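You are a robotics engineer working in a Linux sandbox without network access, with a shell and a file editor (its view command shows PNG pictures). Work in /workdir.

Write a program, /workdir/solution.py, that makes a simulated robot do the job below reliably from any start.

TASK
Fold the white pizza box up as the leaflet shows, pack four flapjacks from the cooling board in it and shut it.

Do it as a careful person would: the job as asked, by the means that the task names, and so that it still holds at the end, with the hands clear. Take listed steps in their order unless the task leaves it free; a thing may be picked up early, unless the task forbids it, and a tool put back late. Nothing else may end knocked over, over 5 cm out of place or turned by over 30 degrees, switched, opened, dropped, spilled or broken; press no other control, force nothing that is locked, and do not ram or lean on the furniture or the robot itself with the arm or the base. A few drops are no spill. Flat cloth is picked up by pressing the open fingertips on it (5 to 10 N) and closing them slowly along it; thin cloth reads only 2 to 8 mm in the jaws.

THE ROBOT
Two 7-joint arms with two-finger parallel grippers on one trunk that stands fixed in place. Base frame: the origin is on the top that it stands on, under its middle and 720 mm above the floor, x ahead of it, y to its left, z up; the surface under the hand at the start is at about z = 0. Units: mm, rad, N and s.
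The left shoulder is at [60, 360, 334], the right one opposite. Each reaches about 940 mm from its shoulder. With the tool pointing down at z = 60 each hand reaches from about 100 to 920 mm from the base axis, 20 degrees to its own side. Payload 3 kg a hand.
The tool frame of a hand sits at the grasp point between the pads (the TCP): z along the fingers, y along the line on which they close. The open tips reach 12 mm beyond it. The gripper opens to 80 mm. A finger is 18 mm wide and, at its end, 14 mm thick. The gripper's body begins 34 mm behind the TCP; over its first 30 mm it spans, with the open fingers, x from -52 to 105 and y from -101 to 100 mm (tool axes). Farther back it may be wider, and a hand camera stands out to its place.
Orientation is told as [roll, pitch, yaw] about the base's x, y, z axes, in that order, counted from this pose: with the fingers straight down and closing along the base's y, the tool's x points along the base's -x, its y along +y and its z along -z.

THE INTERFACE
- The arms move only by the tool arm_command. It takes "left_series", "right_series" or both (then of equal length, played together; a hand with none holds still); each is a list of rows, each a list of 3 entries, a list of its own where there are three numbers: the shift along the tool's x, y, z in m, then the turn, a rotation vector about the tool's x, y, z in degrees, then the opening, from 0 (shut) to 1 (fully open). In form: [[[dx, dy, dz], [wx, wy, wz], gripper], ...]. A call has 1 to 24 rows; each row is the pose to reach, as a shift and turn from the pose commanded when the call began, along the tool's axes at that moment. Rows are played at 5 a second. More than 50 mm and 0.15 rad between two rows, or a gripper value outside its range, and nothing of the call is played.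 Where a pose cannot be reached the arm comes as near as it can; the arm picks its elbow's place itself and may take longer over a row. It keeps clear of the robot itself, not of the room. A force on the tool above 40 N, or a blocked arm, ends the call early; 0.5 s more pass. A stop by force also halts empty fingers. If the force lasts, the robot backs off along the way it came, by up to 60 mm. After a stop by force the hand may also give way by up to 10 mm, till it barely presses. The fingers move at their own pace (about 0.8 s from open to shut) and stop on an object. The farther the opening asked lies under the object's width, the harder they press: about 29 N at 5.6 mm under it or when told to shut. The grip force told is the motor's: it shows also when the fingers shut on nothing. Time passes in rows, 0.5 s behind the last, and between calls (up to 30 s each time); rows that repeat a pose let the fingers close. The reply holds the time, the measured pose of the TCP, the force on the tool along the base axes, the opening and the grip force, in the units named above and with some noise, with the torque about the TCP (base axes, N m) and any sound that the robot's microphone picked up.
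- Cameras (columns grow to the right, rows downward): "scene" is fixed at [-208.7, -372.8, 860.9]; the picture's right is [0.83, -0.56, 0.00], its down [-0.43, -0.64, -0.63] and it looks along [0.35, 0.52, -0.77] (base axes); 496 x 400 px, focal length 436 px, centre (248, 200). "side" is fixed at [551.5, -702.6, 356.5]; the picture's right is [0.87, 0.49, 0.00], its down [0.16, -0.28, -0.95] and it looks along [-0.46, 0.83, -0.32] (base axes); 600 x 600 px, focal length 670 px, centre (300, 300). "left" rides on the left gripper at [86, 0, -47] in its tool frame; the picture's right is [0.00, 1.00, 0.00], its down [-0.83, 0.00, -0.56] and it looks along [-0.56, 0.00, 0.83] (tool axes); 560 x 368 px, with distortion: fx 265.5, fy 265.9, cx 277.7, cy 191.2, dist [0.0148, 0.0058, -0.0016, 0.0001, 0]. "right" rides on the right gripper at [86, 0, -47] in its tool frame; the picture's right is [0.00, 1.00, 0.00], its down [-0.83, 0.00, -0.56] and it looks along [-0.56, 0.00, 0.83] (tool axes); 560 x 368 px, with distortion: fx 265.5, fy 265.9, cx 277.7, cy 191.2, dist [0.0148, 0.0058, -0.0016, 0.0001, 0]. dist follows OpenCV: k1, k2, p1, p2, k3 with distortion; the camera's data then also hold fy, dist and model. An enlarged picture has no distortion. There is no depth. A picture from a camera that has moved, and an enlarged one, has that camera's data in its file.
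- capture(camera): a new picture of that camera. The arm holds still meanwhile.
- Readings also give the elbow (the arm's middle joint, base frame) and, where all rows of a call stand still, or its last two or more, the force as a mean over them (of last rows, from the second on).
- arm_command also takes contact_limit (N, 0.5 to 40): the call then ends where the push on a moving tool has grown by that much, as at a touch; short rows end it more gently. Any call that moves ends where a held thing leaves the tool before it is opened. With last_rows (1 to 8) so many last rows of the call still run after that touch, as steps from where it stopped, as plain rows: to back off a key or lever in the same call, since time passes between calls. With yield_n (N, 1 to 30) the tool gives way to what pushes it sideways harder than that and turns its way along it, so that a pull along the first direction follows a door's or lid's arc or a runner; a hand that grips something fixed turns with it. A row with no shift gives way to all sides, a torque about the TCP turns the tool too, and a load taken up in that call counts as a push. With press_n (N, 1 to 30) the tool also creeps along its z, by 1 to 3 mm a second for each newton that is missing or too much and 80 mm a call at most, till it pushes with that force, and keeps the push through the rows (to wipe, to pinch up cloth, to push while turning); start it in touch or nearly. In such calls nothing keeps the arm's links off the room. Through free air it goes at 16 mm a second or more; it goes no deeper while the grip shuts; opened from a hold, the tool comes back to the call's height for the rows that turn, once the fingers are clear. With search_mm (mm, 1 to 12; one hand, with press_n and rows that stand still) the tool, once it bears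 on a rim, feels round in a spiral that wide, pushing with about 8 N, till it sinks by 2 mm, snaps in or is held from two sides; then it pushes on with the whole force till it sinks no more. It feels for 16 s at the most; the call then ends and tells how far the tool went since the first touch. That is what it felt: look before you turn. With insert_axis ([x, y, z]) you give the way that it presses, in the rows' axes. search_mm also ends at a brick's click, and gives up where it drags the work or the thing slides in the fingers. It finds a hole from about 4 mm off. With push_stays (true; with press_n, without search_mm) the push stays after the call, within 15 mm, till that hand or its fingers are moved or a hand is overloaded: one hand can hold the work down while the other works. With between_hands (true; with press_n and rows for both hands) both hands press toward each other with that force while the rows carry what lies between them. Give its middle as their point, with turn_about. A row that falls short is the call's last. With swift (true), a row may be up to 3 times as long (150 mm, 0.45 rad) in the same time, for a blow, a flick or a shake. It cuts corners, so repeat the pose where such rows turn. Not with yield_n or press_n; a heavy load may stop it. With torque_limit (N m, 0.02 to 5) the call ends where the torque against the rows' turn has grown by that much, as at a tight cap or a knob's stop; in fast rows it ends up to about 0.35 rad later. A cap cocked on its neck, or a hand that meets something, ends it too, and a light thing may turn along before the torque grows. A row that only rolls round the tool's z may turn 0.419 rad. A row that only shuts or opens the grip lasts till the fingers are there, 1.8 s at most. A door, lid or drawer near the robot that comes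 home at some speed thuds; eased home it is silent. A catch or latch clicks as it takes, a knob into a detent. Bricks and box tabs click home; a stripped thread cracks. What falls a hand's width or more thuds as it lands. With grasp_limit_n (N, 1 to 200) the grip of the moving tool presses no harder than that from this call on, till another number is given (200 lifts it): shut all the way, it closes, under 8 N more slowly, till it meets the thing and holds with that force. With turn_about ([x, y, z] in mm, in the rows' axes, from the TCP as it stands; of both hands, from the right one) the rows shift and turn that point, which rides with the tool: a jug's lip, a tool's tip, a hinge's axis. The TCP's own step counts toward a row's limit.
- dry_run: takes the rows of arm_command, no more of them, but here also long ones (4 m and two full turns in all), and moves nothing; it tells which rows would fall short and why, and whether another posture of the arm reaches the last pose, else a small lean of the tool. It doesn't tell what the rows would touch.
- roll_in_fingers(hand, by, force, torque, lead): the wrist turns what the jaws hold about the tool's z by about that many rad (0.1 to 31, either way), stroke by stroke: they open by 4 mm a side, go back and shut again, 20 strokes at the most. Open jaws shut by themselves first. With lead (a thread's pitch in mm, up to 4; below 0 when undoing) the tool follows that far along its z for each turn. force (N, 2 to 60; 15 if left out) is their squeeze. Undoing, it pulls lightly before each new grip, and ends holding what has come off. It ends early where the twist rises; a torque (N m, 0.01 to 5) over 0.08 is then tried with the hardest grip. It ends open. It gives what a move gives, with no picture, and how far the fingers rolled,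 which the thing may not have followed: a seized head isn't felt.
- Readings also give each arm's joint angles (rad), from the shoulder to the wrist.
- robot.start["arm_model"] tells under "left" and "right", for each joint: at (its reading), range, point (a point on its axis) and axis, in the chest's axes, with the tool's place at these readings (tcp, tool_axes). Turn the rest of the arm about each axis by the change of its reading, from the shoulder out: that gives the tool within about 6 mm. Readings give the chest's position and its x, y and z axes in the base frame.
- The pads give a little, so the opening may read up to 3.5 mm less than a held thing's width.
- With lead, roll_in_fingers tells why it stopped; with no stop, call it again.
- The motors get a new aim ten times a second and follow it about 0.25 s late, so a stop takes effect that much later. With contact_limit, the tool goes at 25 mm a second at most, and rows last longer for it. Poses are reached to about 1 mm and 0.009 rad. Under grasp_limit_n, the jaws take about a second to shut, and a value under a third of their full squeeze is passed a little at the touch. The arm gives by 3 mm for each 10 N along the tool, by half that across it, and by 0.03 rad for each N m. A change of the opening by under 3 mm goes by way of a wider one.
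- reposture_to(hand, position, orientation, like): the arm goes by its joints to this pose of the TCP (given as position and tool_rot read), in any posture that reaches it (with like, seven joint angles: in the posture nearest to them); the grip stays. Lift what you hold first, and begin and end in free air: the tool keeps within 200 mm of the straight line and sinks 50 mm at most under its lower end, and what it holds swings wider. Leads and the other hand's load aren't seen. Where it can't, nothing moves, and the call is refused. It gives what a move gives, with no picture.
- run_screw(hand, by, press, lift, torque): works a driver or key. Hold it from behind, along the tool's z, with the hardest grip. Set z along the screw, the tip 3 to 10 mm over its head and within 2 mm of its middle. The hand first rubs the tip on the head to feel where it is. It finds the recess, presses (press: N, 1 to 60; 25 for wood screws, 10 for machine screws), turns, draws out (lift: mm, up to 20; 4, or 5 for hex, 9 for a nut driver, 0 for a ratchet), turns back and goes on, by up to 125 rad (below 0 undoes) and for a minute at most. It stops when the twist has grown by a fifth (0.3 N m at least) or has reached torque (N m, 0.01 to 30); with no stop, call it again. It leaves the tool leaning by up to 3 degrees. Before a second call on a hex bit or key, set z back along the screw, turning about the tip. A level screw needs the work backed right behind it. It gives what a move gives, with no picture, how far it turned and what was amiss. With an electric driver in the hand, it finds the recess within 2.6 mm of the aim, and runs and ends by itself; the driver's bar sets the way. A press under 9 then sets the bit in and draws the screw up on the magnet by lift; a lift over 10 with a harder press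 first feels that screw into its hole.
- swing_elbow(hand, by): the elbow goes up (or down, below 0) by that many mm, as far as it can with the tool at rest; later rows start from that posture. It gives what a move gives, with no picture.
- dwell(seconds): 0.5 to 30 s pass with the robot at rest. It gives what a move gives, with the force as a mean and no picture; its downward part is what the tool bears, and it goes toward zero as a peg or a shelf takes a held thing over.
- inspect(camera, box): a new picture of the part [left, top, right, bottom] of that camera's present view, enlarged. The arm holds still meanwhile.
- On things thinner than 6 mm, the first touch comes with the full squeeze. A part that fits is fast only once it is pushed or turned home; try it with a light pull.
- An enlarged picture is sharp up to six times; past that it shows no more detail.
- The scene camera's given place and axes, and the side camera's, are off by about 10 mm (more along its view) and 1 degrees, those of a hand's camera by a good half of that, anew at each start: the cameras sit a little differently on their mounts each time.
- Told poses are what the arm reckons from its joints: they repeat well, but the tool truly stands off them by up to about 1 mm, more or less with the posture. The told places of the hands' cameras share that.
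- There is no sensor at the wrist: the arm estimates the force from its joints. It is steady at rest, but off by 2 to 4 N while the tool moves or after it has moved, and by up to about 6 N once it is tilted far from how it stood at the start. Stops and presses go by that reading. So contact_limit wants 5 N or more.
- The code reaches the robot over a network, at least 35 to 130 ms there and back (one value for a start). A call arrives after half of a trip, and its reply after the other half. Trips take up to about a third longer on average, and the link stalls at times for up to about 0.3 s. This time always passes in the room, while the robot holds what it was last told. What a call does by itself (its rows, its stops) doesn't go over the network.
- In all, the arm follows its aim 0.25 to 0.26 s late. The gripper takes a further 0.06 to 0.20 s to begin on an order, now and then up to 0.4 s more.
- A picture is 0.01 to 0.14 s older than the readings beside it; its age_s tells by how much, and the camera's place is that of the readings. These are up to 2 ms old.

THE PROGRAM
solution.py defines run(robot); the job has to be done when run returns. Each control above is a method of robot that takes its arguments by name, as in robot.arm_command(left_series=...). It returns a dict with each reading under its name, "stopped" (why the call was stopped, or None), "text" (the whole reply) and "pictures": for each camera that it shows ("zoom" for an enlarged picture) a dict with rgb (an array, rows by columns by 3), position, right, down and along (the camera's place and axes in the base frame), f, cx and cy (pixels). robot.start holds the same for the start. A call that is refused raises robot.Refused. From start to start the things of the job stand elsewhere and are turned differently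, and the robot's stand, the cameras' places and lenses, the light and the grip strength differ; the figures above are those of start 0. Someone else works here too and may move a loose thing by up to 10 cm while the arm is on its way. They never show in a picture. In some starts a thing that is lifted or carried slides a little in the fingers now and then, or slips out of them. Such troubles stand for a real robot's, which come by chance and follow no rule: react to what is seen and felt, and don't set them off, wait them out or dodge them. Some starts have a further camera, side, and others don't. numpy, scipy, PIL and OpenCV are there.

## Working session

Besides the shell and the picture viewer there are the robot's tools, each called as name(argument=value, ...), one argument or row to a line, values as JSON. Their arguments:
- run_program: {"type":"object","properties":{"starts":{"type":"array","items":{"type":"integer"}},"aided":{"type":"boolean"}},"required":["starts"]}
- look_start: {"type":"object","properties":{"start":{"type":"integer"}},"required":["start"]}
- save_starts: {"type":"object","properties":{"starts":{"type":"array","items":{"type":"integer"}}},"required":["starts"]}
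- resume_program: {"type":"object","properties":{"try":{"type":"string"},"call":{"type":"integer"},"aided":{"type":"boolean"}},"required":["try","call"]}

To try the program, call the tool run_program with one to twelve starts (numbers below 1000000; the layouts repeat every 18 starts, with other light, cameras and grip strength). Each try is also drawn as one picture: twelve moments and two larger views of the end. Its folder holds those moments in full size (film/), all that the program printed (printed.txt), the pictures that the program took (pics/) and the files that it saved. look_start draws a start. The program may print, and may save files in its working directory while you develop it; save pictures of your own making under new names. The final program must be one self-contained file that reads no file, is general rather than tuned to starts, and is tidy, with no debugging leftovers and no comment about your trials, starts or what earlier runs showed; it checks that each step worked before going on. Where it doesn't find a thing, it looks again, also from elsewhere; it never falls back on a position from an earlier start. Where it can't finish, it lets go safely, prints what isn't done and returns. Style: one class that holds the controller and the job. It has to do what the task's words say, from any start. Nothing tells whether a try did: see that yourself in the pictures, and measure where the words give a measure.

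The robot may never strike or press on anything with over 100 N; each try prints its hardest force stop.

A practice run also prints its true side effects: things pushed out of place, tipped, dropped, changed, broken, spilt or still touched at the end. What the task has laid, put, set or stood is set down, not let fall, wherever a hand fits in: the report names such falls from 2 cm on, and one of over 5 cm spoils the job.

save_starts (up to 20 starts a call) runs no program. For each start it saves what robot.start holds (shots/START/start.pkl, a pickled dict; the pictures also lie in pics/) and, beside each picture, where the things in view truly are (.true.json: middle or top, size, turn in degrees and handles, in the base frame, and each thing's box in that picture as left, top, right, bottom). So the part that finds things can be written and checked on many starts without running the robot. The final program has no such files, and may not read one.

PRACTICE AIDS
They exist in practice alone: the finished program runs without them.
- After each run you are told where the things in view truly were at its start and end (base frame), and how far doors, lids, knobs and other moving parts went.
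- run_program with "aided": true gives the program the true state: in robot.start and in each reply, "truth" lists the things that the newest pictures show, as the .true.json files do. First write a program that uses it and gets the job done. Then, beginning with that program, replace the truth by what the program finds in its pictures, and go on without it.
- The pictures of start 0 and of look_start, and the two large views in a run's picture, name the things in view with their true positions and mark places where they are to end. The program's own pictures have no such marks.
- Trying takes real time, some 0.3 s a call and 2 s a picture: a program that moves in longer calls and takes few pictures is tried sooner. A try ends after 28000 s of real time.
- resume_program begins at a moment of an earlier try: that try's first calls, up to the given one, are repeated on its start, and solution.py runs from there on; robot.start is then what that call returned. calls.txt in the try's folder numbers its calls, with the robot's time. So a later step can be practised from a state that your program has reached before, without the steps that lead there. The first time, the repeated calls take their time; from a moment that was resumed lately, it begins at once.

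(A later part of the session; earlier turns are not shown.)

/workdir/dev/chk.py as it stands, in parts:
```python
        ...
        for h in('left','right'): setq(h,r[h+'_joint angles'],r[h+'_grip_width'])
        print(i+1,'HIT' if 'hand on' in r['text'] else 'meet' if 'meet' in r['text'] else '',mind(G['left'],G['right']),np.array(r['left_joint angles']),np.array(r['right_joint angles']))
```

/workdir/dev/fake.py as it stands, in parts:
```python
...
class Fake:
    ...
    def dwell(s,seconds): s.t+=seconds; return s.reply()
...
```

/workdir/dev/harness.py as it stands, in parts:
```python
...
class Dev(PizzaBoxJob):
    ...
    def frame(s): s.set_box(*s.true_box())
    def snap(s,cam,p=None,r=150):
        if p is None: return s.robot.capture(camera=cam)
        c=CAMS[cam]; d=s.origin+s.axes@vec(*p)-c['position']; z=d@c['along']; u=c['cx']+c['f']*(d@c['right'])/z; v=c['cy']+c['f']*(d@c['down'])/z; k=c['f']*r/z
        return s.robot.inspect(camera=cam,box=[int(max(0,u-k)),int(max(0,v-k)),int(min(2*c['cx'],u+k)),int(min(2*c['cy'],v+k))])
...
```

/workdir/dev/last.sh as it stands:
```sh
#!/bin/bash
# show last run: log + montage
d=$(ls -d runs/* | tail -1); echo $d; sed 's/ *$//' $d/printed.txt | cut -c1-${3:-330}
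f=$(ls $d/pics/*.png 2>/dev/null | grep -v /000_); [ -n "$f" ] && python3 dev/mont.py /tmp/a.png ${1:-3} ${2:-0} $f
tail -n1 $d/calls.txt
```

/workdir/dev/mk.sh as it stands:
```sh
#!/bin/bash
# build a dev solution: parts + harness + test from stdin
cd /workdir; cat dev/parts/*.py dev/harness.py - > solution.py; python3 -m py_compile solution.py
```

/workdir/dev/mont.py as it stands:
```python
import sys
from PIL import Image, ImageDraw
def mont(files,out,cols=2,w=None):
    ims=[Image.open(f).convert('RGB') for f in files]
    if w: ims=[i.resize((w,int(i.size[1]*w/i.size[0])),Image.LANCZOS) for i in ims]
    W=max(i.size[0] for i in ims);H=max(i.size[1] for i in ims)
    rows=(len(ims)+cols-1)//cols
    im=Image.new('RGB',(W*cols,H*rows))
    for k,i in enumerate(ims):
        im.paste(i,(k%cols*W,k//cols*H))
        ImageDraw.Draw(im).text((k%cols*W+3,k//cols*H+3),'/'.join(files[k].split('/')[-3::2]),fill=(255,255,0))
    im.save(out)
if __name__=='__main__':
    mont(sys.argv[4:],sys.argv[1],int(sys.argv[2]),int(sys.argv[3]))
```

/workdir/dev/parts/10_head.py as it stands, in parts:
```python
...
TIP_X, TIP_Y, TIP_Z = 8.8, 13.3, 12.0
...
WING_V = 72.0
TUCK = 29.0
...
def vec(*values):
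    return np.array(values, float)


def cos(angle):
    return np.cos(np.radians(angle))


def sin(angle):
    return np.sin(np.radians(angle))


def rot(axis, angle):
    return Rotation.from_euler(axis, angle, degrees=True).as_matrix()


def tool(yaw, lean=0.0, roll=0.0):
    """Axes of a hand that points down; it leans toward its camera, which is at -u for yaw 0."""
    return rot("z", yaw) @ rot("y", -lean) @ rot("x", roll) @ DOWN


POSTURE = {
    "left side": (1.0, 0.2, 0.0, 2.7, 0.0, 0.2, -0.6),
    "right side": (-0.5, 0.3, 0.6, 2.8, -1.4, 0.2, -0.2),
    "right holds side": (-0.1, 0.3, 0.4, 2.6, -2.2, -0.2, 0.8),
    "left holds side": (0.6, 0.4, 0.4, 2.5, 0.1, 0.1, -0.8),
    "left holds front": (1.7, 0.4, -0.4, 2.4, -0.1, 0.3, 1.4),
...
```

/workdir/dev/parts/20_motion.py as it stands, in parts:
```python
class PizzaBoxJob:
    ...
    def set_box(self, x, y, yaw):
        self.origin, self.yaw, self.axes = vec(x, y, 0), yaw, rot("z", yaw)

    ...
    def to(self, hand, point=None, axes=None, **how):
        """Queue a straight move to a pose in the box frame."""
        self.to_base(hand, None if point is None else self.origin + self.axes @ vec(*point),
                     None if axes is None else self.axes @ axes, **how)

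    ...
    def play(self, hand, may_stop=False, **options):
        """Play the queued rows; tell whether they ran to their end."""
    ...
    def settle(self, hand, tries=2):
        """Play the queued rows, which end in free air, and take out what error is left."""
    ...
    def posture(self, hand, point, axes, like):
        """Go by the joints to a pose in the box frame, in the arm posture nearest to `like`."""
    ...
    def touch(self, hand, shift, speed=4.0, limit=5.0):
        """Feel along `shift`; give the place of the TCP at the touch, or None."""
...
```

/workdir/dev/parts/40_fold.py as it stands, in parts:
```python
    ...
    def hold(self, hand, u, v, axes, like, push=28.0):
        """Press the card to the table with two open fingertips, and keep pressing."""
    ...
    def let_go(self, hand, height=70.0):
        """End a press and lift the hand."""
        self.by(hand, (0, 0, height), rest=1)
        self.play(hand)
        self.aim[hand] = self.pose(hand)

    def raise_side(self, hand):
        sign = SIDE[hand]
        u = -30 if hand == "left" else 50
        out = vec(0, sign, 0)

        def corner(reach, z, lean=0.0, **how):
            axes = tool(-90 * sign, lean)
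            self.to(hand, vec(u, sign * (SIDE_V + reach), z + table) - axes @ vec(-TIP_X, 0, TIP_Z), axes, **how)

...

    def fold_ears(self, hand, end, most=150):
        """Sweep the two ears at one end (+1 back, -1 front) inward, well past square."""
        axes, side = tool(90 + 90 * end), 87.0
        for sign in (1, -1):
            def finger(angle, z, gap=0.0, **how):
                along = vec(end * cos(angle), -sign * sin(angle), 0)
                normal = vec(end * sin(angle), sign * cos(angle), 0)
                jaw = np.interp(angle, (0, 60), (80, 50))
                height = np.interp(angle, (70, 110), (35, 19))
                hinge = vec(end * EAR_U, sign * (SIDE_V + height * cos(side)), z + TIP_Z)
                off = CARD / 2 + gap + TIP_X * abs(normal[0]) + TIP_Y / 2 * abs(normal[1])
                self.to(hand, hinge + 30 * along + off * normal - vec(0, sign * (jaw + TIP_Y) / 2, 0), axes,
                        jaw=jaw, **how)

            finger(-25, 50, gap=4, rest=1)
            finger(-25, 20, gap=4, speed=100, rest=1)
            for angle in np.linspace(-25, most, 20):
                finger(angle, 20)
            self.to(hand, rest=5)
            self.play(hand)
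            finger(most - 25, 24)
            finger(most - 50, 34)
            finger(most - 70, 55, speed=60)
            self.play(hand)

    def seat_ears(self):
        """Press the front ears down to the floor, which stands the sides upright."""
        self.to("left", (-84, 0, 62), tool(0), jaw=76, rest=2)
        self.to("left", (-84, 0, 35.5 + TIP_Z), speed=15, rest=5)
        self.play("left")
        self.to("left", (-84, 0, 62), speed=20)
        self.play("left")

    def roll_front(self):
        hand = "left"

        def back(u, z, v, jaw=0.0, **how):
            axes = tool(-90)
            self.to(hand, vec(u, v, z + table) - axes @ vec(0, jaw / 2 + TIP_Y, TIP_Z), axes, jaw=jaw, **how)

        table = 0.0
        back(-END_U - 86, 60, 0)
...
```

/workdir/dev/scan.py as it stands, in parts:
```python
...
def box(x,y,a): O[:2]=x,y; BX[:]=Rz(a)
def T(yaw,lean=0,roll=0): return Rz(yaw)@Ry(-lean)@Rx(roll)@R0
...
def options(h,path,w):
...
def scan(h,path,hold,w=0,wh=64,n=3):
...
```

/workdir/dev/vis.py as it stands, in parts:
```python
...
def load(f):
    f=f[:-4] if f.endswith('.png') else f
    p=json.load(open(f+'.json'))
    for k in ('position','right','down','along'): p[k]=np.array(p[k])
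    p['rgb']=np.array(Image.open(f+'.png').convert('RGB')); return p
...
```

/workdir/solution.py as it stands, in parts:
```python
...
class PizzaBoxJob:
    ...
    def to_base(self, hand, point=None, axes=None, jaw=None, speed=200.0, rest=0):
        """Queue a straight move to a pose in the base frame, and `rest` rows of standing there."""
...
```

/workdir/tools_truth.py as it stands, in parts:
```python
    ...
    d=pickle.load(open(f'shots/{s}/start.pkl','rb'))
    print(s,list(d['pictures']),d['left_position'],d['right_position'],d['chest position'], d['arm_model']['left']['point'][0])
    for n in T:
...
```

View /tmp/a.png

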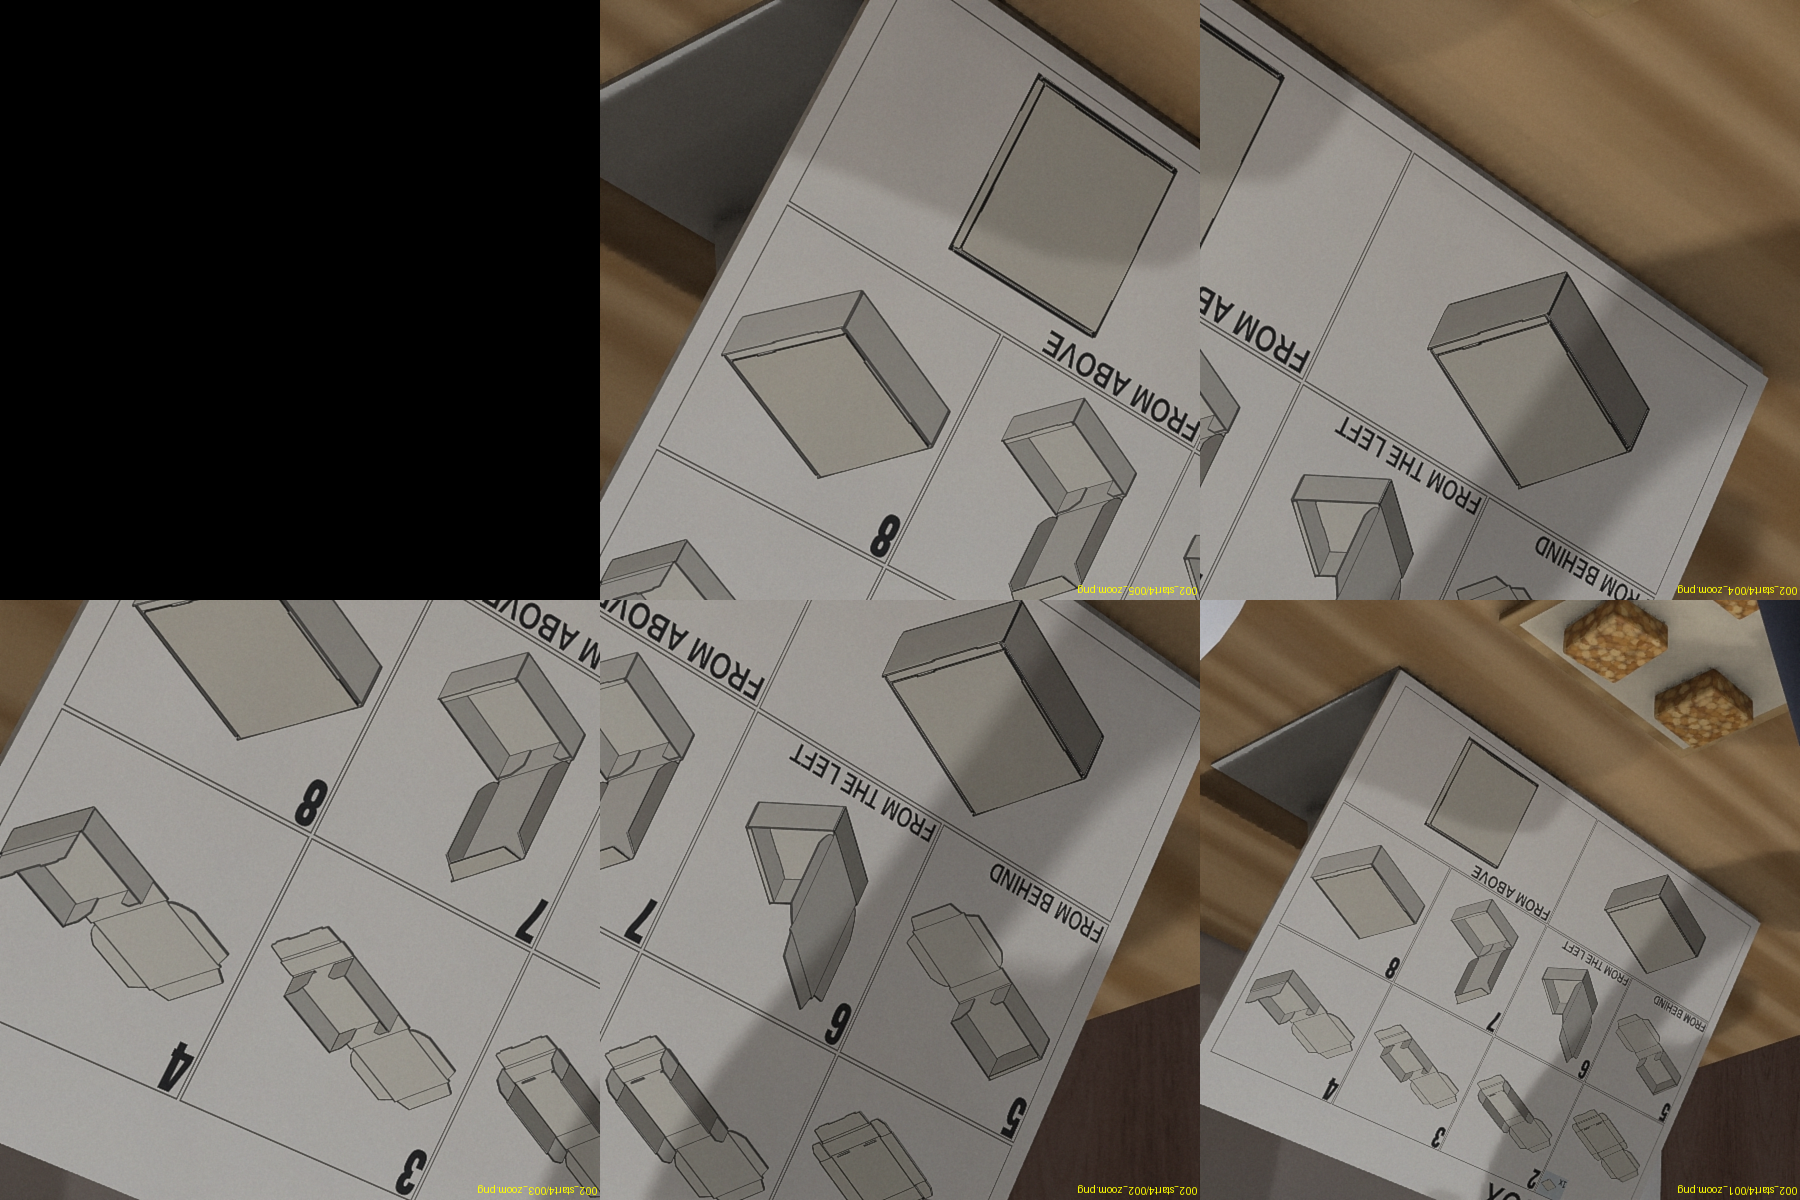

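```bash
cd /workdir/dev && cat > /tmp/s.py <<'E'
import sys; sys.path.insert(0,'/workdir/dev')
from scan import *
for bx,by in ((165,-118),(190,-125)):
    box(bx,by,0); print('BOX',bx,by)
    print('left wing'); scan('left',[((178,116,50),T(-90)),((178,116,12),T(-90)),((178,62,25),T(-90,10))],[((205,-48,80),T(90,12)),((205,-48,17),T(90,12))],n=1)
    print('right wing'); scan('right',[((225,-116,50),T(90)),((225,-116,12),T(90)),((225,-62,25),T(90,10))],[((180,38,80),T(-90,12)),((180,38,17),T(-90,12))],n=1)
    print('flap'); scan('right',[((317,0,50),T(180)),((317,0,12),T(180)),((263,0,25),T(180,10))],[((135,0,80),T(0,10)),((135,0,17),T(0,10))],n=1)
    print('lid'); scan('right',[((290,0,12),T(180)),((230,0,140),T(180)),((90,0,195),T(180))],[((-50,0,80),T(0,10)),((-50,0,17),T(0,10))],n=1)
    for Q,m,c in options('left',[((60+324-bx,76,38),T(0)),((60,76,38),T(0))],3)[5:8]: print(m,c,Q[0].round(1))
E
python3 /tmp/s.py
```

```text
BOX 165 -118
left wing
left 13 17
   35 left_bbox right_bbox | 0 left_cam w_leaflet | 45 right_cam w_table | m 0.53 0.28 [0.9, 0.3, -0.0, 2.5, -0.0, 0.3, -0.7] [-1.0, 0.6, 1.2, 2.8, -1.2, 0.4, -0.3]
right wing
right 13 15
   16 left_bbox right_bbox | 46 right_hand w_table | 29 left_cam w_leaflet | m 0.20 0.64 [0.4, 0.2, -0.0, 2.8, 0.0, 0.1, -1.2] [1.0, 0.4, -0.0, 2.4, 0.5, 0.2, -1.0]
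flap
right 14 11
   21 left_l6b right_l5c | 46 right_hand w_table | 48 left_hand w_table | m 0.60 0.52 [-0.8, 1.1, 1.2, 2.3, -1.4, 1.0, -1.8] [1.1, 0.4, -0.0, 2.3, -0.4, 0.4, 1.5]
lid
right 6 6
   38 left_l5c right_bbox | 46 right_hand w_table | -7 left_l5a w_pole | m 0.08 0.57 [1.1, 0.5, -0.4, 2.4, 0.7, 0.3, -3.1] [2.1, 0.4, -0.6, 2.5, 0.1, 0.4, 1.5]
0.4615031867004693 (9, 'left_hand', 'w_leaflet') [ 1.1  0.5 -0.2  2.3  0.3  0.4  0.7]
0.45449087966029644 (-4, 'left_l5c', 'w_leaflet') [ 0.9  0.5 -0.   2.3  0.   0.4  0.9]
0.463312659954644 (-22, 'left_l5c', 'w_leaflet') [ 0.7  0.5  0.2  2.3 -0.3  0.4  1.1]
BOX 190 -125
left wing
left 14 16
   25 left_bbox right_bbox | -21 left_cam w_leaflet | 45 right_cam w_table | m 0.60 0.33 [0.9, 0.4, -0.0, 2.4, 0.0, 0.3, -0.7] [-1.1, 0.7, 1.2, 2.7, -1.2, 0.4, -0.3]
right wing
right 13 15
   16 left_bbox right_bbox | 46 right_hand w_table | 36 left_cam w_leaflet | m 0.26 0.73 [0.3, 0.2, -0.0, 2.8, 0.0, 0.1, -1.2] [1.2, 0.4, -0.2, 2.3, 0.7, 0.3, -1.2]
flap
right 15 13
   5 left_l6c right_l5c | 46 right_hand w_table | 43 left_l4 w_pole | m 0.64 0.79 [0.5, 0.4, -0.0, 2.4, 0.0, 0.4, -2.7] [1.7, 0.5, -0.6, 2.3, 0.3, 0.4, 0.9]
lid
right 9 7
   42 left_l5c right_hand | 46 right_hand w_table | 4 left_l5a w_pole | m 0.10 0.60 [0.5, 0.5, -0.0, 2.4, 0.0, 0.2, -2.6] [2.1, 0.4, -0.6, 2.4, 0.1, 0.4, 1.4]
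0.513593521251662 (15, 'left_l5c', 'w_leaflet') [ 1.1  0.5 -0.2  2.3  0.3  0.4  0.7]
0.5068167198191857 (-4, 'left_l5c', 'w_leaflet') [ 0.9  0.5 -0.   2.3 -0.   0.4  0.9]
0.5150908506654241 (-21, 'left_l5c', 'w_leaflet') [ 0.7  0.5  0.2  2.3 -0.3  0.4  1.1]
```

```bash
cd /workdir/dev && python3 - <<'E'
import pickle
h=pickle.load(open('../runs/023_start14/hist.pkl','rb'))
for r in h[2:9]: print(r['right_position'],r['right_joint angles'])
s=open('parts/40_fold.py').read()
a=s.index('    def raise_side(');b=s.index('    def fold_ears(')
s=s[:a]+'''    def fold_over(self, hand, hinge, yaw, width, most, like):
        """Lift a flat panel by its edge and bend it over by `most`, so that it springs back to upright."""
        out = rot("z", yaw) @ vec(-1, 0, 0)

        def corner(reach, z, lean=0.0, **how):
            axes = tool(yaw, lean)
            self.to(hand, vec(*hinge, z + table) + reach * out - axes @ vec(-TIP_X, 0, TIP_Z), axes, **how)

        table = 0.0
        corner(width + 6, 60, jaw=0)
        self.play(hand)
        self.posture(hand, vec(*hinge, 50) + (width + 6 + TIP_X) * out, tool(yaw), like)
        corner(width + 5, 3, speed=100)
        self.settle(hand, 1)
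        table = self.touch(hand, (0, 0, -7), speed=3.5)[2] - TIP_Z
        corner(width + 4, 0.6)
        self.settle(hand, 1)
        corner(width - 6, 0.6, speed=12)
        self.play(hand)
        for angle in range(8, 57, 8):
            corner((width - 6) * cos(angle), 0.6 + (width - 5) * sin(angle))
        self.to(hand, rest=3)
        self.play(hand)
        corner(width - 4, 0.8 * width, speed=60)
        corner(width + 4, 0.5 * width)
        corner(width + 4, 3, rest=1)
        corner(width - 4, 3, speed=15)
        self.play(hand)
        for angle in range(20, 60, 10):
            corner(width * cos(angle) - 2, max(3, width * sin(angle) - 8.5))
        for angle in range(54, most + 1, 3):
            lean, arm = np.clip(angle - 60, 0, 10), width - 9
            if angle + lean < 90:
                corner(width * cos(angle) + 1.5 * sin(angle) - 10 * sin(lean), width * sin(angle) - 8.5, lean)
            else:
                corner(arm * cos(angle) + 1.5 * sin(angle), 1.5 + arm * sin(angle) - 1.5 * cos(angle), lean)
        self.play(hand)
        self.now = self.robot.dwell(seconds=12)
        corner(-0.3 * width, width - 6, 10, speed=40)
        corner(4, width - 2, 10, speed=40)
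        corner(20, 50)
        self.play(hand)

'''+s[b:]
a=s.index('    def seat_ears(');b=s.index('    def roll_front(')
s=s[:a]+s[b:]
open('parts/40_fold.py','w').write(s)
E
./mk.sh <<'E'
def test(j):
    j.frame()
    if hasattr(j,'fake'):
        j.posture('right',(-78,-64,78),tool(90,12),(0.0, 0.1, 0.4, 2.8, -2.4, -0.2, 1.3))
        j.posture('left',(-78,44,21),tool(-90),[1.17,0.45,0,2.45,0,0.24,-0.4]); print('---')
        j.frame=lambda:0
    j.by('left',(0,0,80)); j.to('left',(-90,210,160),tool(-90)); j.play('left')
    j.by('right',(0,0,30)); j.to('right',(40,-40,130),tool(70)); j.play('right')
    j.posture('right',(40,-40,130),tool(70),(0.6,0.2,0,2.4,0,0.5,-0.6))
    axes=tool(0,-35); edge=axes@vec(TIP_X,0,TIP_Z)
    j.to('right',vec(-60,0,80)-edge,axes,jaw=80); j.to('right',vec(-60,0,30)-edge,speed=80); j.play('right')
    j.set_box(165,-122,0)
    j.to('right',vec(-73,0,30)-edge,axes,speed=40); j.play('right')
    j.by('right',(15,0,5)); j.to('right',(100,0,120)); j.to('right',(225,-40,120),tool(70)); j.play('right')
    j.frame()
    j.hold('right',215,-48,tool(90,12),POSTURE['right holds side'])
    j.to('left',(120,115,100),tool(-90),jaw=0)
    j.fold_over('left',(168,WING_V),-90,TUCK,153,POSTURE['left side'])
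    j.let_go('right',50); j.to('right',(235,-130,70),tool(90)); j.play('right'); j.frame()
    j.hold('left',180,42,tool(-90,12),POSTURE['left holds side'])
    j.fold_over('right',(230,-WING_V),90,TUCK,153,POSTURE['right side'])
    j.let_go('left'); j.to('left',(100,30,90),tool(-90)); j.play('left'); j.frame()
    j.to('right',(310,-40,80),tool(180)); j.play('right')
    j.hold('left',135,0,tool(0,10),(1.1, 0.4, -0.0, 2.3, -0.4, 0.4, 1.5))
    j.fold_over('right',(273,0),180,TUCK,153,(-0.8, 1.1, 1.2, 2.3, -1.4, 1.0, -1.8))
    j.snap('side',(150,0,20),170); j.snap('scene',(150,0,20),200)
E
python3 fake.py 1 14
```

```text
[379.9, -125.1, 200.7] [0.44, 0.063, 0.065, 2.334, 0.288, 1.302, 0.344]
[67.6, -139.8, 21.6] [0.838, 0.236, 0.456, 2.937, 1.115, 0.515, 0.066]
[68.9, -138.2, 20.9] [0.838, 0.239, 0.454, 2.934, 1.11, 0.513, 0.068]
[69.0, -138.1, 18.0] [0.838, 0.255, 0.452, 2.929, 1.115, 0.503, 0.059]
[76.1, -137.4, 15.9] [0.829, 0.267, 0.431, 2.916, 1.08, 0.504, 0.065]
[247.5, -112.1, 16.5] [0.67, 0.356, 0.099, 2.628, 0.595, 0.712, 0.209]
[350.4, -112.1, 120.5] [0.59, 0.192, -0.014, 2.423, 0.361, 1.086, 0.316]
   3 test 402 r POST arms 99   | world -9 right_bbox w_wall | j4 0.24  [-0.11  0.17  0.48  2.8  -2.34 -0.17  1.15]
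   6 test 403 l POST arms 22 left_l7 right_bbox | world -88 left_hand w_leaflet | j4 0.57  [ 1.17  0.45  0.    2.47 -0.    0.23 -0.4 ]
---
   8 test 405 l  arms 14 left_bbox right_bbox | world 67 left_hand w_bracket | j4 0.04  [ 1.06 -0.38 -0.08  2.99 -0.06  0.52 -0.54]
  10 test 406 r  arms 99   | world 99   | j5 0.00 ERR 62 [ 0.84  0.3  -0.47  2.33 -2.86 -0.55  2.05]
  13 test 407 r POST arms 84 left_bbox right_hand | world 92 right_bbox w_leaflet | j5 0.00  [ 0.6  -0.1   0.    2.84  0.    0.41 -0.62]
  40 fold_over 244 l  arms 69 left_bbox right_bbox | world 9 left_cam w_leaflet | j4 0.55  [ 0.94  0.46 -0.01  2.49  0.02  0.19 -0.66]
  41 fold_over 246 l  arms 68 left_bbox right_bbox | world 9 left_cam w_leaflet | j4 0.55  [ 0.95  0.46 -0.01  2.48  0.02  0.2  -0.65]
  79 hold 220 l  arms 79 left_bbox right_bbox | world 8 left_l5c w_leaflet | j4 0.63  [ 0.73  0.57  0.23  2.36  0.05  0.06 -0.71]
  80 hold 222 l  arms 87 left_bbox right_bbox | world 8 left_l5c w_leaflet | j6 0.63  [ 0.73  0.57  0.23  2.36  0.05  0.06 -0.71]
time 168
```

```bash
cd /workdir/dev && python3 - <<'E'
s=open('../solution.py').read()
s=s.replace("j.to('left',(-90,210,160),tool(-90)); j.play('left')","j.to_base('left',(250,130,260),tool(-45)); j.play('left')")
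s=s.replace("j.to('right',(40,-40,130),tool(70)); j.play('right')\n    j.posture('right',(40,-40,130),tool(70),(0.6,0.2,0,2.4,0,0.5,-0.6))","j.to('right',(10,-80,110)); j.play('right')\n    j.posture('right',(40,-60,110),tool(80),(0.6,0.2,0,2.4,0,0.5,-0.6))")
s=s.replace("j.hold('left',180,42,tool(-90,12),POSTURE['left holds side'])","j.hold('left',175,40,tool(-90,12),(1.0, 0.4, -0.0, 2.4, 0.5, 0.2, -1.0))")
open('../solution.py','w').write(s)
E
python3 fake.py 1 14
```

```text
   3 test 402 r POST arms 99   | world -9 right_bbox w_wall | j4 0.24  [-0.11  0.17  0.48  2.8  -2.34 -0.17  1.15]
   6 test 403 l POST arms 22 left_l7 right_bbox | world -88 left_hand w_leaflet | j4 0.57  [ 1.17  0.45  0.    2.47 -0.    0.23 -0.4 ]
---
   8 test 405 l  arms 14 left_bbox right_bbox | world 67 left_hand w_bracket | j4 0.11  [ 0.94 -0.73 -0.07  2.93 -0.05  0.95  0.14]
  41 fold_over 244 l  arms 69 left_bbox right_bbox | world 9 left_cam w_leaflet | j4 0.55  [ 0.94  0.46 -0.01  2.49  0.02  0.19 -0.66]
  42 fold_over 246 l  arms 68 left_bbox right_bbox | world 9 left_cam w_leaflet | j4 0.55  [ 0.95  0.46 -0.01  2.48  0.02  0.2  -0.65]
time 169
```

resume_program(
  try="034_start14",
  call=117,
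  aided=true,
)

```text
start 14: the program ran to its end; ended at 424 s after 65 calls; force stops 0; side effects: bake box lid is still touched; picture: runs/035_start14/film.png
truly, at the start (base frame, mm): white pizza box middle [148.0, -130.0, 2.0], turned -84.0 degrees; flapjack middle [98.0, 226.0, 19.0], turned -84.0 degrees; white pizza box inside top [150.0, -129.0, 3.0], turned -84.0 degrees; flapjack middle [202.0, 134.0, 19.0], turned -83.0 degrees; flapjack middle [98.0, 134.0, 19.0], turned -87.0 degrees; flapjack middle [202.0, 226.0, 19.0], turned -91.0 degrees; leaflet middle [466.0, 284.0, 133.0], turned -88.0 degrees; white pizza box lid flap middle [434.0, -99.0, 2.0], turned to 0.0 degrees (shut 90.0, open 0.0); white pizza box left lid wing middle [337.0, -22.0, 2.0], turned to 0.0 degrees (shut 90.0, open 0.0); white pizza box lid middle [343.0, -108.0, 2.0], turned to 0.0 degrees (shut 90.0, open 0.0)
truly, at the end (base frame, mm): white pizza box middle [167.0, -127.0, 2.0], turned -88.0 degrees; flapjack middle [98.0, 226.0, 19.0], turned -84.0 degrees; white pizza box inside top [169.0, -127.0, 3.0], turned -88.0 degrees; flapjack middle [202.0, 134.0, 19.0], turned -83.0 degrees; flapjack middle [98.0, 134.0, 19.0], turned -87.0 degrees; flapjack middle [202.0, 226.0, 19.0], turned -91.0 degrees; white pizza box back wall middle [268.0, -124.0, 1.0], turned to -0.2 degrees (shut 90.0, open 0.0); white pizza box lid flap middle [440.0, -119.0, 16.0], turned to 88.9 degrees (shut 90.0, open 0.0); white pizza box lid middle [363.0, -121.0, 1.0], turned to 0.3 degrees (shut 90.0, open 0.0); white pizza box right back ear middle [251.0, -181.0, 21.0], turned to 78.2 degrees (shut 90.0, open 0.0); white pizza box left back ear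 middle [247.0, -69.0, 21.0], turned to 80.6 degrees (shut 90.0, open 0.0); white pizza box right lid wing middle [368.0, -194.0, 16.0], turned to 88.9 degrees (shut 90.0, open 0.0); white pizza box left lid wing middle [364.0, -49.0, 16.0], turned to 87.3 degrees (shut 90.0, open 0.0); white pizza box right side middle [169.0, -204.0, 21.0], turned to 88.5 degrees (shut 90.0, open 0.0); white pizza box left side middle [165.0, -50.0, 21.0], turned to 88.4 degrees (shut 90.0, open 0.0); white pizza box inner wall middle [92.0, -130.0, 22.0], turned to 96.6 degrees (shut 90.0, open 0.0)
truly, parts that move: white pizza box lid flap turns from 90 (shut) to 0 (open) degrees: 0 at the start, 0 to 149.1 on the way, 88.9 at the end; white pizza box left lid wing turns from 90 (shut) to 0 (open) degrees: 0 at the start, -0.1 to 146.5 on the way, 87.3 at the end; white pizza box lid turns from 90 (shut) to 0 (open) degrees: 0 at the start, 0 to 0.3 on the way, 0.3 at the end; white pizza box left front ear turns from 90 (shut) to 0 (open) degrees: 89.9 at the start, 89.5 to 89.9 on the way, 89.5 at the end; white pizza box right front ear turns from 90 (shut) to 0 (open) degrees: 89.9 at the start, 89.5 to 89.9 on the way, 89.5 at the end; white pizza box front wall turns from 90 (shut) to 0 (open) degrees: 90.7 at the start, 89.2 to 90.7 on the way, 89.3 at the end; white pizza box inner wall turns from 90 (shut) to 0 (open) degrees: 120.3 at the start, 96 to 121.3 on the way, 96.6 at the end; white pizza box wall top turns from 90 (shut) to 0 (open) degrees: 58.9 at the start, 54.7 to 84.6 on the way, 82.2 at the end
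```

```bash
cd /workdir && dev/last.sh 3
```

```text
runs/035_start14
1 test  t258 L[-70.2 248.  259.4] F[ 2 -1  2] w29.5 BOX(324,-117,2 y1 t0) fw=89 iw=96 lbe=81 lfe=90 ls=89 rbe=79 rfe=90 rs=89 wt=83
2 test  t260 R[ 10.  -80.3 109.7] F[ 1 -2  0] w0.0
3 test repo t264 R[ 40.1 -60.1 110.2] F[0 0 1] w0.0
4 test  t268 R[-45.6   0.3  35.5] F[-1  0 -1] w79.9
5 test  t272 R[-58.9  -0.3  35.1] F[-1  0 -1] w79.9 BOX(165,-119,2 y0 t0)
6 test  t276 R[224.8 -40.2 120.4] F[0 0 0] w79.9
7 hold  t278 R[215.2 -47.6  90.7] F[ 1 -1  1] w64.4
8 hold repo t283 R[214.7 -47.9  80.1] F[0 0 1] w64.4
9 hold  t285 R[215.2 -48.3  16.6] F[ 1 -2  4] w64.4
10 hold  t286 R[215.2 -48.2  16.1] F[ 0 -6 24] w64.4
11 fold_over  t289 L[168.9 116.2  71.8] F[ 0 -1  2] w0.0
12 fold_over repo t290 L[168.  115.7  50.1] F[ 1 -1  2] w0.0
13 fold_over  t291 L[168.5 114.6  14.7] F[0 1 2] w0.0
14 fold_over  t292 L[167.7 114.9  15.2] F[1 0 2] w0.0
15 fold_over  t294 L[168.  114.8  11.9] F[0 0 1] w0.0  TOUCH8
16 fold_over  t295 L[167.4 113.7  12.2] F[1 1 3] w0.0
17 fold_over  t296 L[168.2 113.8  12.8] F[-1  0  2] w0.0
18 fold_over  t297 L[167.6 111.2  12.7] F[-3 23  8] w0.0
19 fold_over  t300 L[167.1 100.8  34. ] F[-5 24 12] w0.0 BOX(165,-122,2 y1 t0) llw=44
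20 fold_over  t302 L[167.7 108.7  14.7] F[-1  9  3] w0.0 llw=18
21 fold_over  t308 L[168.4  78.9  31.5] F[0 8 6] w0.0 llw=103
22 fold_over  t311 L[168.6  66.5  24.2] F[1 4 6] w0.0 llw=145
23 fold_over dwel t324 L[168.6  66.4  23.9] F[2 3 6] w0.0 R[215.6 -48.7  15.9] F[ -1 -10  27] w64.4 llw=146
24 fold_over  t325 L[168.1 101.   62.7] F[1 0 1] w0.0 llw=87
25 let_go  t327 R[214.9 -46.1  57.3] F[ 0 -1  0] w64.4
26 test  t328 R[ 235.1 -130.4   69.8] F[ 1 -1  1] w64.4
27 hold  t329 L[175.5  39.4  90.3] F[1 2 2] w64.1
28 hold repo t330 L[175.5  40.2  80.2] F[0 1 2] w64.1
29 hold  t332 L[174.8  39.8  16.4] F[0 0 5] w64.1
30 hold  t334 L[175.6  38.3  15.9] F[-5  7 23] w64.1
31 fold_over  t335 R[ 229.6 -116.1   71.5] F[1 0 1] w0.0
32 fold_over repo t338 R[ 229.4 -115.8   50.3] F[0 0 2] w0.0
33 fold_over  t339 R[ 229.9 -114.5   14.5] F[ 1 -1  0] w0.0
34 fold_over  t340 R[ 229.8 -114.7   15.9] F[ 0 -1  1] w0.0
35 fold_over  t342 R[ 230.4 -114.7   12. ] F[-1  0  1] w0.0  TOUCH7
36 fold_over  t343 R[ 230.4 -114.7   12.1] F[ 0 -1  1] w0.0
37 fold_over  t344 R[ 230.3 -113.4   13.5] F[-1  0  1] w0.0
38 fold_over  t346 R[ 231.8 -111.2   13.2] F[  3 -21   2] w0.0 BOX(166,-124,2 y1 t0)
39 fold_over  t348 R[230.1 -93.2  33.1] F[0 0 1] w0.0 rlw=14
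40 fold_over  t350 R[ 230.  -110.4   15.8] F[  0 -15   3] w0.0
41 fold_over  t356 R[230. -78.  32.] F[ 0 -8  3] w0.0 BOX(168,-126,2 y2 t0) rlw=106
42 fold_over  t359 R[230.  -65.6  24.1] F[-1 -6  4] w0.0 rlw=148
43 fold_over dwel t372 L[177.2  38.7  15.9] F[-2 10 28] w64.1 R[230.  -65.6  23.8] F[ 0 -5  4] w0.0 rlw=149
44 fold_over  t374 R[229.6 -99.9  62.7] F[ 0 -1  0] w0.0 rlw=89
45 let_go  t375 L[174.8  38.5  75.2] F[ 0  1 -1] w64.1
46 test  t376 L[100.6  30.6  90.6] F[ 2 -1  1] w64.1
47 test  t379 R[309.7 -39.   80.7] F[0 0 0] w0.0
48 hold  t382 L[134.9  -0.   90.8] F[0 0 2] w64.1
49 hold repo t384 L[134.8   0.5  80.3] F[0 0 0] w64.1
50 hold  t386 L[135.2   0.1  16.3] F[0 1 5] w64.1
51 hold  t388 L[135.7  -1.   15.6] F[-5  7 24] w64.1
52 fold_over  t388 R[316.6   1.1  72.3] F[0 0 1] w0.0
53 fold_over repo t390 R[317.    0.3  49.8] F[0 0 1] w0.0
54 fold_over  t391 R[315.8   0.3  14.9] F[0 0 1] w0.0
55 fold_over  t393 R[315.9   0.   12.1] F[1 1 2] w0.0  TOUCH8
56 fold_over  t394 R[314.7  -0.1  12.4] F[2 0 2] w0.0
57 fold_over  t395 R[310.8  -1.5  13.9] F[18  0  0] w0.0 lf=2
58 fold_over  t398 R[299.7  -1.6  36.7] F[14 -3  9] w0.0 BOX(166,-127,2 y2 t0) lf=53
59 fold_over  t400 R[308.6  -0.1  16. ] F[ 6 -1  1] w0.0 lf=26
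60 fold_over  t406 R[279.4  -0.1  31.9] F[ 5 -1  2] w0.0 lf=105
61 fold_over  t409 R[267.4   0.1  23.8] F[1 0 6] w0.0 lf=148
62 fold_over dwel t422 L[134.7  -2.2  15.5] F[-6  3 27] w64.1 R[267.4  -0.   23.4] F[2 0 5] w0.0 lf=149
63 fold_over  t423 R[301.6   0.2  62.6] F[ 0 -1  1] w0.0 lf=89
64 snap insp t0
65 snap insp t0

182 423.6 s inspect
```

```bash
cd /workdir/dev && ./mk.sh <<'E'
def test(j):
    j.frame()
    if hasattr(j,'fake'):
        j.set_box(167,-127,0)
        j.posture('right',(301,0,62),tool(180),(-0.8, 1.1, 1.2, 2.3, -1.4, 1.0, -1.8))
        j.posture('left',(135,0,16),tool(0,10),(1.1, 0.4, -0.0, 2.3, -0.4, 0.4, 1.5)); print('---')
        j.frame=lambda:0
    j.let_go('left',90); j.to('left',(60,30,130)); j.play('left')
    j.to('right',(255,0,62),tool(180),jaw=70,rest=3); j.to('right',(255,0,20),speed=60); j.play('right')
    j.set_box(290,-115,0)
    j.to('right',(262.7,0,20),tool(180),speed=40); j.by('right',(-6,0,0)); j.by('right',(0,0,45)); j.play('right'); j.frame()
    j.hold('left',-52,0,tool(0,12),POSTURE['left holds front'],20)
    def corner(u,z,lean=0,**how):
        axes=tool(180,lean); j.to('right',vec(u,0,z)-axes@vec(-TIP_X,0,TIP_Z),axes,**how)
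    corner(281,50,jaw=0); corner(281,1.2,speed=60,rest=2); corner(271,1.2,speed=12); j.play('right')
    for a in (2,4,6,9,12,16,20): corner(81.5+189.5*cos(a),1.2+189.5*sin(a))
    j.play('right')
    for a in range(25,61,5): corner(81.5+188*cos(a),189*sin(a)-np.clip((a-20)/3,0,8),np.clip(a-30,0,20))
    j.play('right')
    for a in range(65,91,5): corner(81.5+188*cos(a),189*sin(a)-8,20)
    j.play('right')
    j.snap('side',(80,0,90),170)
    j.let_go('left',60)
    ax=tool(0,28); e=ax@vec(-TIP_X,0,TIP_Z)
    j.to('left',vec(-90,0,65)-e,ax); j.to('left',vec(-90,0,33)-e); j.to('left',vec(-83.5,0,33)-e,speed=20); j.play('left')
    for A in ((80,70,60,50,40),(35,30),(25,20),(15,10),(5,2),(0,),(-1.5,)):
        for a in A:
            R=np.interp(a,(40,90),(110,143))
            corner(81.5-R*cos(a)+1.5*sin(a),40+R*sin(a)+1.5*cos(a),20,speed=40)
        j.play('right')
    j.snap('side',(0,0,30),130)
    j.robot.dwell(seconds=10)
    j.by('right',(30,0,100),speed=50); j.play('right')
    j.robot.dwell(seconds=10)
    j.snap('side',(0,0,30),130); j.snap('right')
E
python3 fake.py 1 14
```

```text
   3 test 403 r POST arms 99   | world -16 right_hand w_wall | j2 0.67  [-0.84  1.06  1.25  2.36 -1.4   1.   -1.76]
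   6 test 404 l POST arms -38 left_hand right_hand | world -71 left_hand w_leaflet | j7 0.52  [ 1.14  0.58 -0.04  2.22 -0.47  0.29  1.55]
---
  35 test 423 l  arms 81 left_l5c right_bbox | world -7 left_l5a w_pole | j7 0.16  [ 2.16  0.6  -0.74  2.41 -0.39  0.25  1.9 ]
time 69
```

```bash
cd /workdir/dev && python3 - <<'E'
s=open('../solution.py').read()
s=s.replace("ax=tool(0,28)","ax=tool(0,8)").replace("j.set_box(290,-115,0)","j.set_box(300,-115,0)")
s=s.replace("        j.play('right')\n    j.snap('side',(0,0,30),130)","        j.play('right')\n        if a==30: j.by('left',(-15,0,0)); j.to('left',(-120,120,150),tool(-60)); j.to_base('left',(250,130,260),tool(-45)); j.play('left')\n    j.snap('side',(0,0,30),130)")
open('../solution.py','w').write(s)
E
python3 fake.py 1 14
```

```text
   3 test 403 r POST arms 99   | world -16 right_hand w_wall | j2 0.67  [-0.84  1.06  1.25  2.36 -1.4   1.   -1.76]
   6 test 404 l POST arms -38 left_hand right_hand | world -71 left_hand w_leaflet | j7 0.52  [ 1.14  0.58 -0.04  2.22 -0.47  0.29  1.55]
---
  27 test 413 r  arms 99   | world 4 right_cam w_wall | j2 0.50  [-0.63  1.22  1.11  1.97 -1.39  1.02 -1.93]
time 73
```

resume_program(
  try="035_start14",
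  call=180,
  aided=true,
)

```text
start 14: the program ran to its end; ended at 490 s after 29 calls; force stops 0; side effects: none; picture: runs/036_start14/film.png
truly, at the start (base frame, mm): white pizza box middle [148.0, -130.0, 2.0], turned -84.0 degrees; flapjack middle [98.0, 226.0, 19.0], turned -84.0 degrees; white pizza box inside top [150.0, -129.0, 3.0], turned -84.0 degrees; flapjack middle [202.0, 134.0, 19.0], turned -83.0 degrees; flapjack middle [98.0, 134.0, 19.0], turned -87.0 degrees; flapjack middle [202.0, 226.0, 19.0], turned -91.0 degrees; leaflet middle [466.0, 284.0, 133.0], turned -88.0 degrees; white pizza box lid flap middle [434.0, -99.0, 2.0], turned to 0.0 degrees (shut 90.0, open 0.0); white pizza box left lid wing middle [337.0, -22.0, 2.0], turned to 0.0 degrees (shut 90.0, open 0.0); white pizza box lid middle [343.0, -108.0, 2.0], turned to 0.0 degrees (shut 90.0, open 0.0)
truly, at the end (base frame, mm): white pizza box middle [298.0, -122.0, 2.0], turned -89.0 degrees; flapjack middle [98.0, 226.0, 19.0], turned -84.0 degrees; white pizza box inside top [300.0, -122.0, 3.0], turned -89.0 degrees; flapjack middle [202.0, 134.0, 19.0], turned -83.0 degrees; flapjack middle [98.0, 134.0, 19.0], turned -87.0 degrees; flapjack middle [202.0, 226.0, 19.0], turned -91.0 degrees; white pizza box wall top middle [220.0, -122.0, 40.0], turned to 82.1 degrees (shut 90.0, open 0.0); white pizza box left side middle [298.0, -45.0, 21.0], turned to 88.4 degrees (shut 90.0, open 0.0); white pizza box right side middle [299.0, -199.0, 21.0], turned to 88.4 degrees (shut 90.0, open 0.0); white pizza box inner wall middle [224.0, -122.0, 22.0], turned to 96.7 degrees (shut 90.0, open 0.0); white pizza box left back ear middle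 [380.0, -65.0, 21.0], turned to 80.5 degrees (shut 90.0, open 0.0); white pizza box right back ear middle [381.0, -177.0, 21.0], turned to 78.2 degrees (shut 90.0, open 0.0); white pizza box front wall middle [216.0, -122.0, 21.0], turned to 89.2 degrees (shut 90.0, open 0.0); white pizza box left front ear middle [219.0, -69.0, 21.0], turned to 89.5 degrees (shut 90.0, open 0.0); white pizza box right front ear middle [220.0, -176.0, 21.0], turned to 89.5 degrees (shut 90.0, open 0.0); white pizza box back wall middle [399.0, -121.0, 2.0], turned to -0.0 degrees (shut 90.0, open 0.0)
truly, parts that move: white pizza box lid flap turns from 90 (shut) to 0 (open) degrees: 0 at the start, 0 to 149.1 on the way, 89.3 at the end; white pizza box left lid wing turns from 90 (shut) to 0 (open) degrees: 0 at the start, -0.1 to 146.5 on the way, 87.3 at the end; white pizza box lid turns from 90 (shut) to 0 (open) degrees: 0 at the start, 0 to 12.7 on the way, 12.7 at the end; white pizza box left front ear turns from 90 (shut) to 0 (open) degrees: 89.5 at the start, 89.5 to 89.5 on the way, 89.5 at the end; white pizza box front wall turns from 90 (shut) to 0 (open) degrees: 89.2 at the start, 89.2 to 89.3 on the way, 89.2 at the end; white pizza box inner wall turns from 90 (shut) to 0 (open) degrees: 96 at the start, 96 to 96.7 on the way, 96.7 at the end; white pizza box wall top turns from 90 (shut) to 0 (open) degrees: 82.8 at the start, 82.1 to 82.8 on the way, 82.1 at the end; white pizza box right front ear turns from 90 (shut) to 0 (open) degrees: 89.5 at the start, 89.5 to 89.5 on the way, 89.5 at the end
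```

```bash
cd /workdir && dev/last.sh 2
```

```text
runs/036_start14
1 let_go  t425 L[136.1   0.9  94.6] F[-1  1  0] w64.1 BOX(167,-127,2 y2 t0) iw=97 lbe=81 lf=89 llw=87 ls=88 rbe=78 rlw=89 rs=88 wt=82
2 test  t426 L[ 60.7  30.6 130.7] F[0 0 0] w64.1
3 test  t428 R[254.7  -0.2  18.9] F[0 0 0] w69.8
4 test  t433 R[256.9  -0.1  64.7] F[1 0 0] w69.8 BOX(298,-121,2 y1 t0) fw=89 lf=86 lfe=90 rfe=90
5 hold  t434 L[-51.3  -0.3  90.2] F[0 1 0] w64.1
6 hold repo t436 L[-52.3   0.2  80. ] F[0 1 2] w64.1
7 hold  t438 L[-51.9  -0.6  16.7] F[0 0 5] w64.1
8 hold  t439 L[-51.7  -0.8  16.3] F[-4  5 18] w64.1
9 test  t443 R[283.1  -0.6  14. ] F[9 0 1] w0.0 lf=93
10 test  t445 R[270.2  -0.6  78.4] F[ 5 -2  1] w0.0 l=12
11 test  t447 R[187.8   0.  163.1] F[ 1 -1  0] w0.0 lf=89
12 test  t449 R[ 93.3   0.2 188.9] F[ 0 -1  1] w0.0
13 snap insp t0
14 let_go  t450 L[-50.9  -0.1  68.7] F[ 0  1 -1] w64.1
15 test  t452 L[-94.2  -0.1  44.2] F[1 0 2] w64.1
16 test  t455 R[ 10.4  -0.1 119.1] F[1 0 0] w0.0
17 test  t457 R[ -0.8  -0.7 103.9] F[0 0 1] w0.0
18 test  t460 L[-44.6 251.8 260.3] F[ 0 -1  2] w64.1
19 test  t462 R[-8.5 -0.7 87. ] F[-1  0  0] w0.0
20 test  t463 R[-13.8  -1.2  68. ] F[0 0 0] w0.0
21 test  t464 R[-15.6  -1.1  53.1] F[-1 -1 -1] w0.0
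22 test  t465 R[-16.2  -0.7  48.7] F[ 0 -1  1] w0.0
23 test  t466 R[-16.2  -0.9  46.3] F[-1  0  0] w0.0
24 snap insp t0
25 test dwel t476 L[-44.7 251.8 260.2] F[1 0 1] w64.1 R[-16.1  -1.   46.3] F[0 0 0] w0.0
26 test  t479 R[ 13.6  -0.6 146.9] F[0 0 0] w0.0
27 test dwel t490 L[-44.7 251.8 260.2] F[1 0 1] w64.1 R[ 13.6  -0.5 146.7] F[0 0 0] w0.0
28 snap insp t0
29 snap capt t0

209 490.0 s capture
```

```bash
cd /workdir/dev && ./mk.sh <<'E'
def test(j):
    j.frame()
    def corner(u,z,lean=0,**how):
        axes=tool(180,lean); j.to('right',vec(u,0,z)-axes@vec(-TIP_X,0,TIP_Z),axes,**how)
    j.aim['right'][0][0]-=2.5
    corner(269.5,1.2,speed=12); j.play('right')
    for A in ((1,2,3),(5,7,9),(12,15,18),(22,26,30),(35,40,45)):
        for a in A: corner(120+149.5*cos(a),1.2+150.5*sin(a),speed=20)
        j.play('right')
    corner(245,112,speed=30); j.play('right'); j.robot.dwell(seconds=5)
    j.snap('side',(150,0,60),170)
E

```

```text
(no output)
```

resume_program(
  try="036_start14",
  call=189,
  aided=true,
)

```text
start 14: the program ran to its end; ended at 461 s after 9 calls; force stops 0; side effects: bake box is still touched; picture: runs/037_start14/film.png
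truly, at the start (base frame, mm): white pizza box middle [148.0, -130.0, 2.0], turned -84.0 degrees; flapjack middle [98.0, 226.0, 19.0], turned -84.0 degrees; white pizza box inside top [150.0, -129.0, 3.0], turned -84.0 degrees; flapjack middle [202.0, 134.0, 19.0], turned -83.0 degrees; flapjack middle [98.0, 134.0, 19.0], turned -87.0 degrees; flapjack middle [202.0, 226.0, 19.0], turned -91.0 degrees; leaflet middle [466.0, 284.0, 133.0], turned -88.0 degrees; white pizza box lid flap middle [434.0, -99.0, 2.0], turned to 0.0 degrees (shut 90.0, open 0.0); white pizza box left lid wing middle [337.0, -22.0, 2.0], turned to 0.0 degrees (shut 90.0, open 0.0); white pizza box lid middle [343.0, -108.0, 2.0], turned to 0.0 degrees (shut 90.0, open 0.0)
truly, at the end (base frame, mm): white pizza box middle [297.0, -123.0, 2.0], turned -89.0 degrees; flapjack middle [98.0, 226.0, 19.0], turned -84.0 degrees; white pizza box inside top [299.0, -123.0, 3.0], turned -89.0 degrees; flapjack middle [202.0, 134.0, 19.0], turned -83.0 degrees; flapjack middle [98.0, 134.0, 19.0], turned -87.0 degrees; flapjack middle [202.0, 226.0, 19.0], turned -91.0 degrees; white pizza box inner wall middle [223.0, -123.0, 22.0], turned to 96.7 degrees (shut 90.0, open 0.0); white pizza box front wall middle [216.0, -124.0, 21.0], turned to 89.2 degrees (shut 90.0, open 0.0); white pizza box wall top middle [219.0, -123.0, 40.0], turned to 82.1 degrees (shut 90.0, open 0.0); white pizza box lid flap middle [562.0, -120.0, 52.0], turned to 89.0 degrees (shut 90.0, open 0.0); white pizza box right side middle [298.0, -200.0, 21.0], turned to 88.4 degrees (shut 90.0, open 0.0); white pizza box left side middle [297.0, -46.0, 21.0], turned to 88.4 degrees (shut 90.0, open 0.0); white pizza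 box lid middle [492.0, -121.0, 20.0], turned to 13.7 degrees (shut 90.0, open 0.0); white pizza box left lid wing middle [490.0, -48.0, 34.0], turned to 87.2 degrees (shut 90.0, open 0.0); white pizza box right lid wing middle [491.0, -193.0, 34.0], turned to 88.9 degrees (shut 90.0, open 0.0); white pizza box left back ear middle [379.0, -66.0, 21.0], turned to 80.5 degrees (shut 90.0, open 0.0)
truly, parts that move: white pizza box lid flap turns from 90 (shut) to 0 (open) degrees: 0 at the start, 0 to 95.1 on the way, 89 at the end; white pizza box left lid wing turns from 90 (shut) to 0 (open) degrees: 0 at the start, 0 to 87.3 on the way, 87.2 at the end; white pizza box lid turns from 90 (shut) to 0 (open) degrees: 0 at the start, 0 to 45 on the way, 13.7 at the end; white pizza box back wall turns from 90 (shut) to 0 (open) degrees: -0.2 at the start, -0.2 to 0 on the way, 0 at the end; white pizza box right back ear turns from 90 (shut) to 0 (open) degrees: 78.2 at the start, 78.2 to 78.2 on the way, 78.2 at the end; white pizza box left back ear turns from 90 (shut) to 0 (open) degrees: 80.6 at the start, 80.5 to 80.6 on the way, 80.5 at the end; white pizza box right lid wing turns from 90 (shut) to 0 (open) degrees: 88.9 at the start, 88.9 to 88.9 on the way, 88.9 at the end; white pizza box right side turns from 90 (shut) to 0 (open) degrees: 88.5 at the start, 88.4 to 88.5 on the way, 88.4 at the end
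```

```bash
cd /workdir && dev/last.sh 2
```

```text
runs/037_start14
1 test  t444 R[282.3  -0.2  13.5] F[12 -1  1] w0.0 BOX(297,-122,2 y0 t0) fw=89 iw=97 lbe=80 lf=94 llw=87 ls=88 rlw=89 rs=88 wt=82
2 test  t445 R[281.6  -0.8  21.3] F[10 -1  0] w0.0 l=2
3 test  t447 R[279.6  -0.8  37.1] F[9 0 2] w0.0 l=6
4 test  t448 R[274.6  -0.4  61. ] F[10 -1  3] w0.0 l=12
5 test  t451 R[261.3  -0.1  89.6] F[ 8 -2  5] w0.0 l=26
6 test  t454 R[236.7   0.2 120.8] F[ 5 -2  4] w0.0 l=45 lf=89
7 test  t455 R[253.7   1.2 123.6] F[1 1 0] w0.0 l=14
8 test dwel t461 L[-52.4  -1.   16.4] F[-5  2 19] w64.1 R[253.7   0.7 123.2] F[0 1 1] w0.0
9 snap insp t0

198 460.8 s inspect
```

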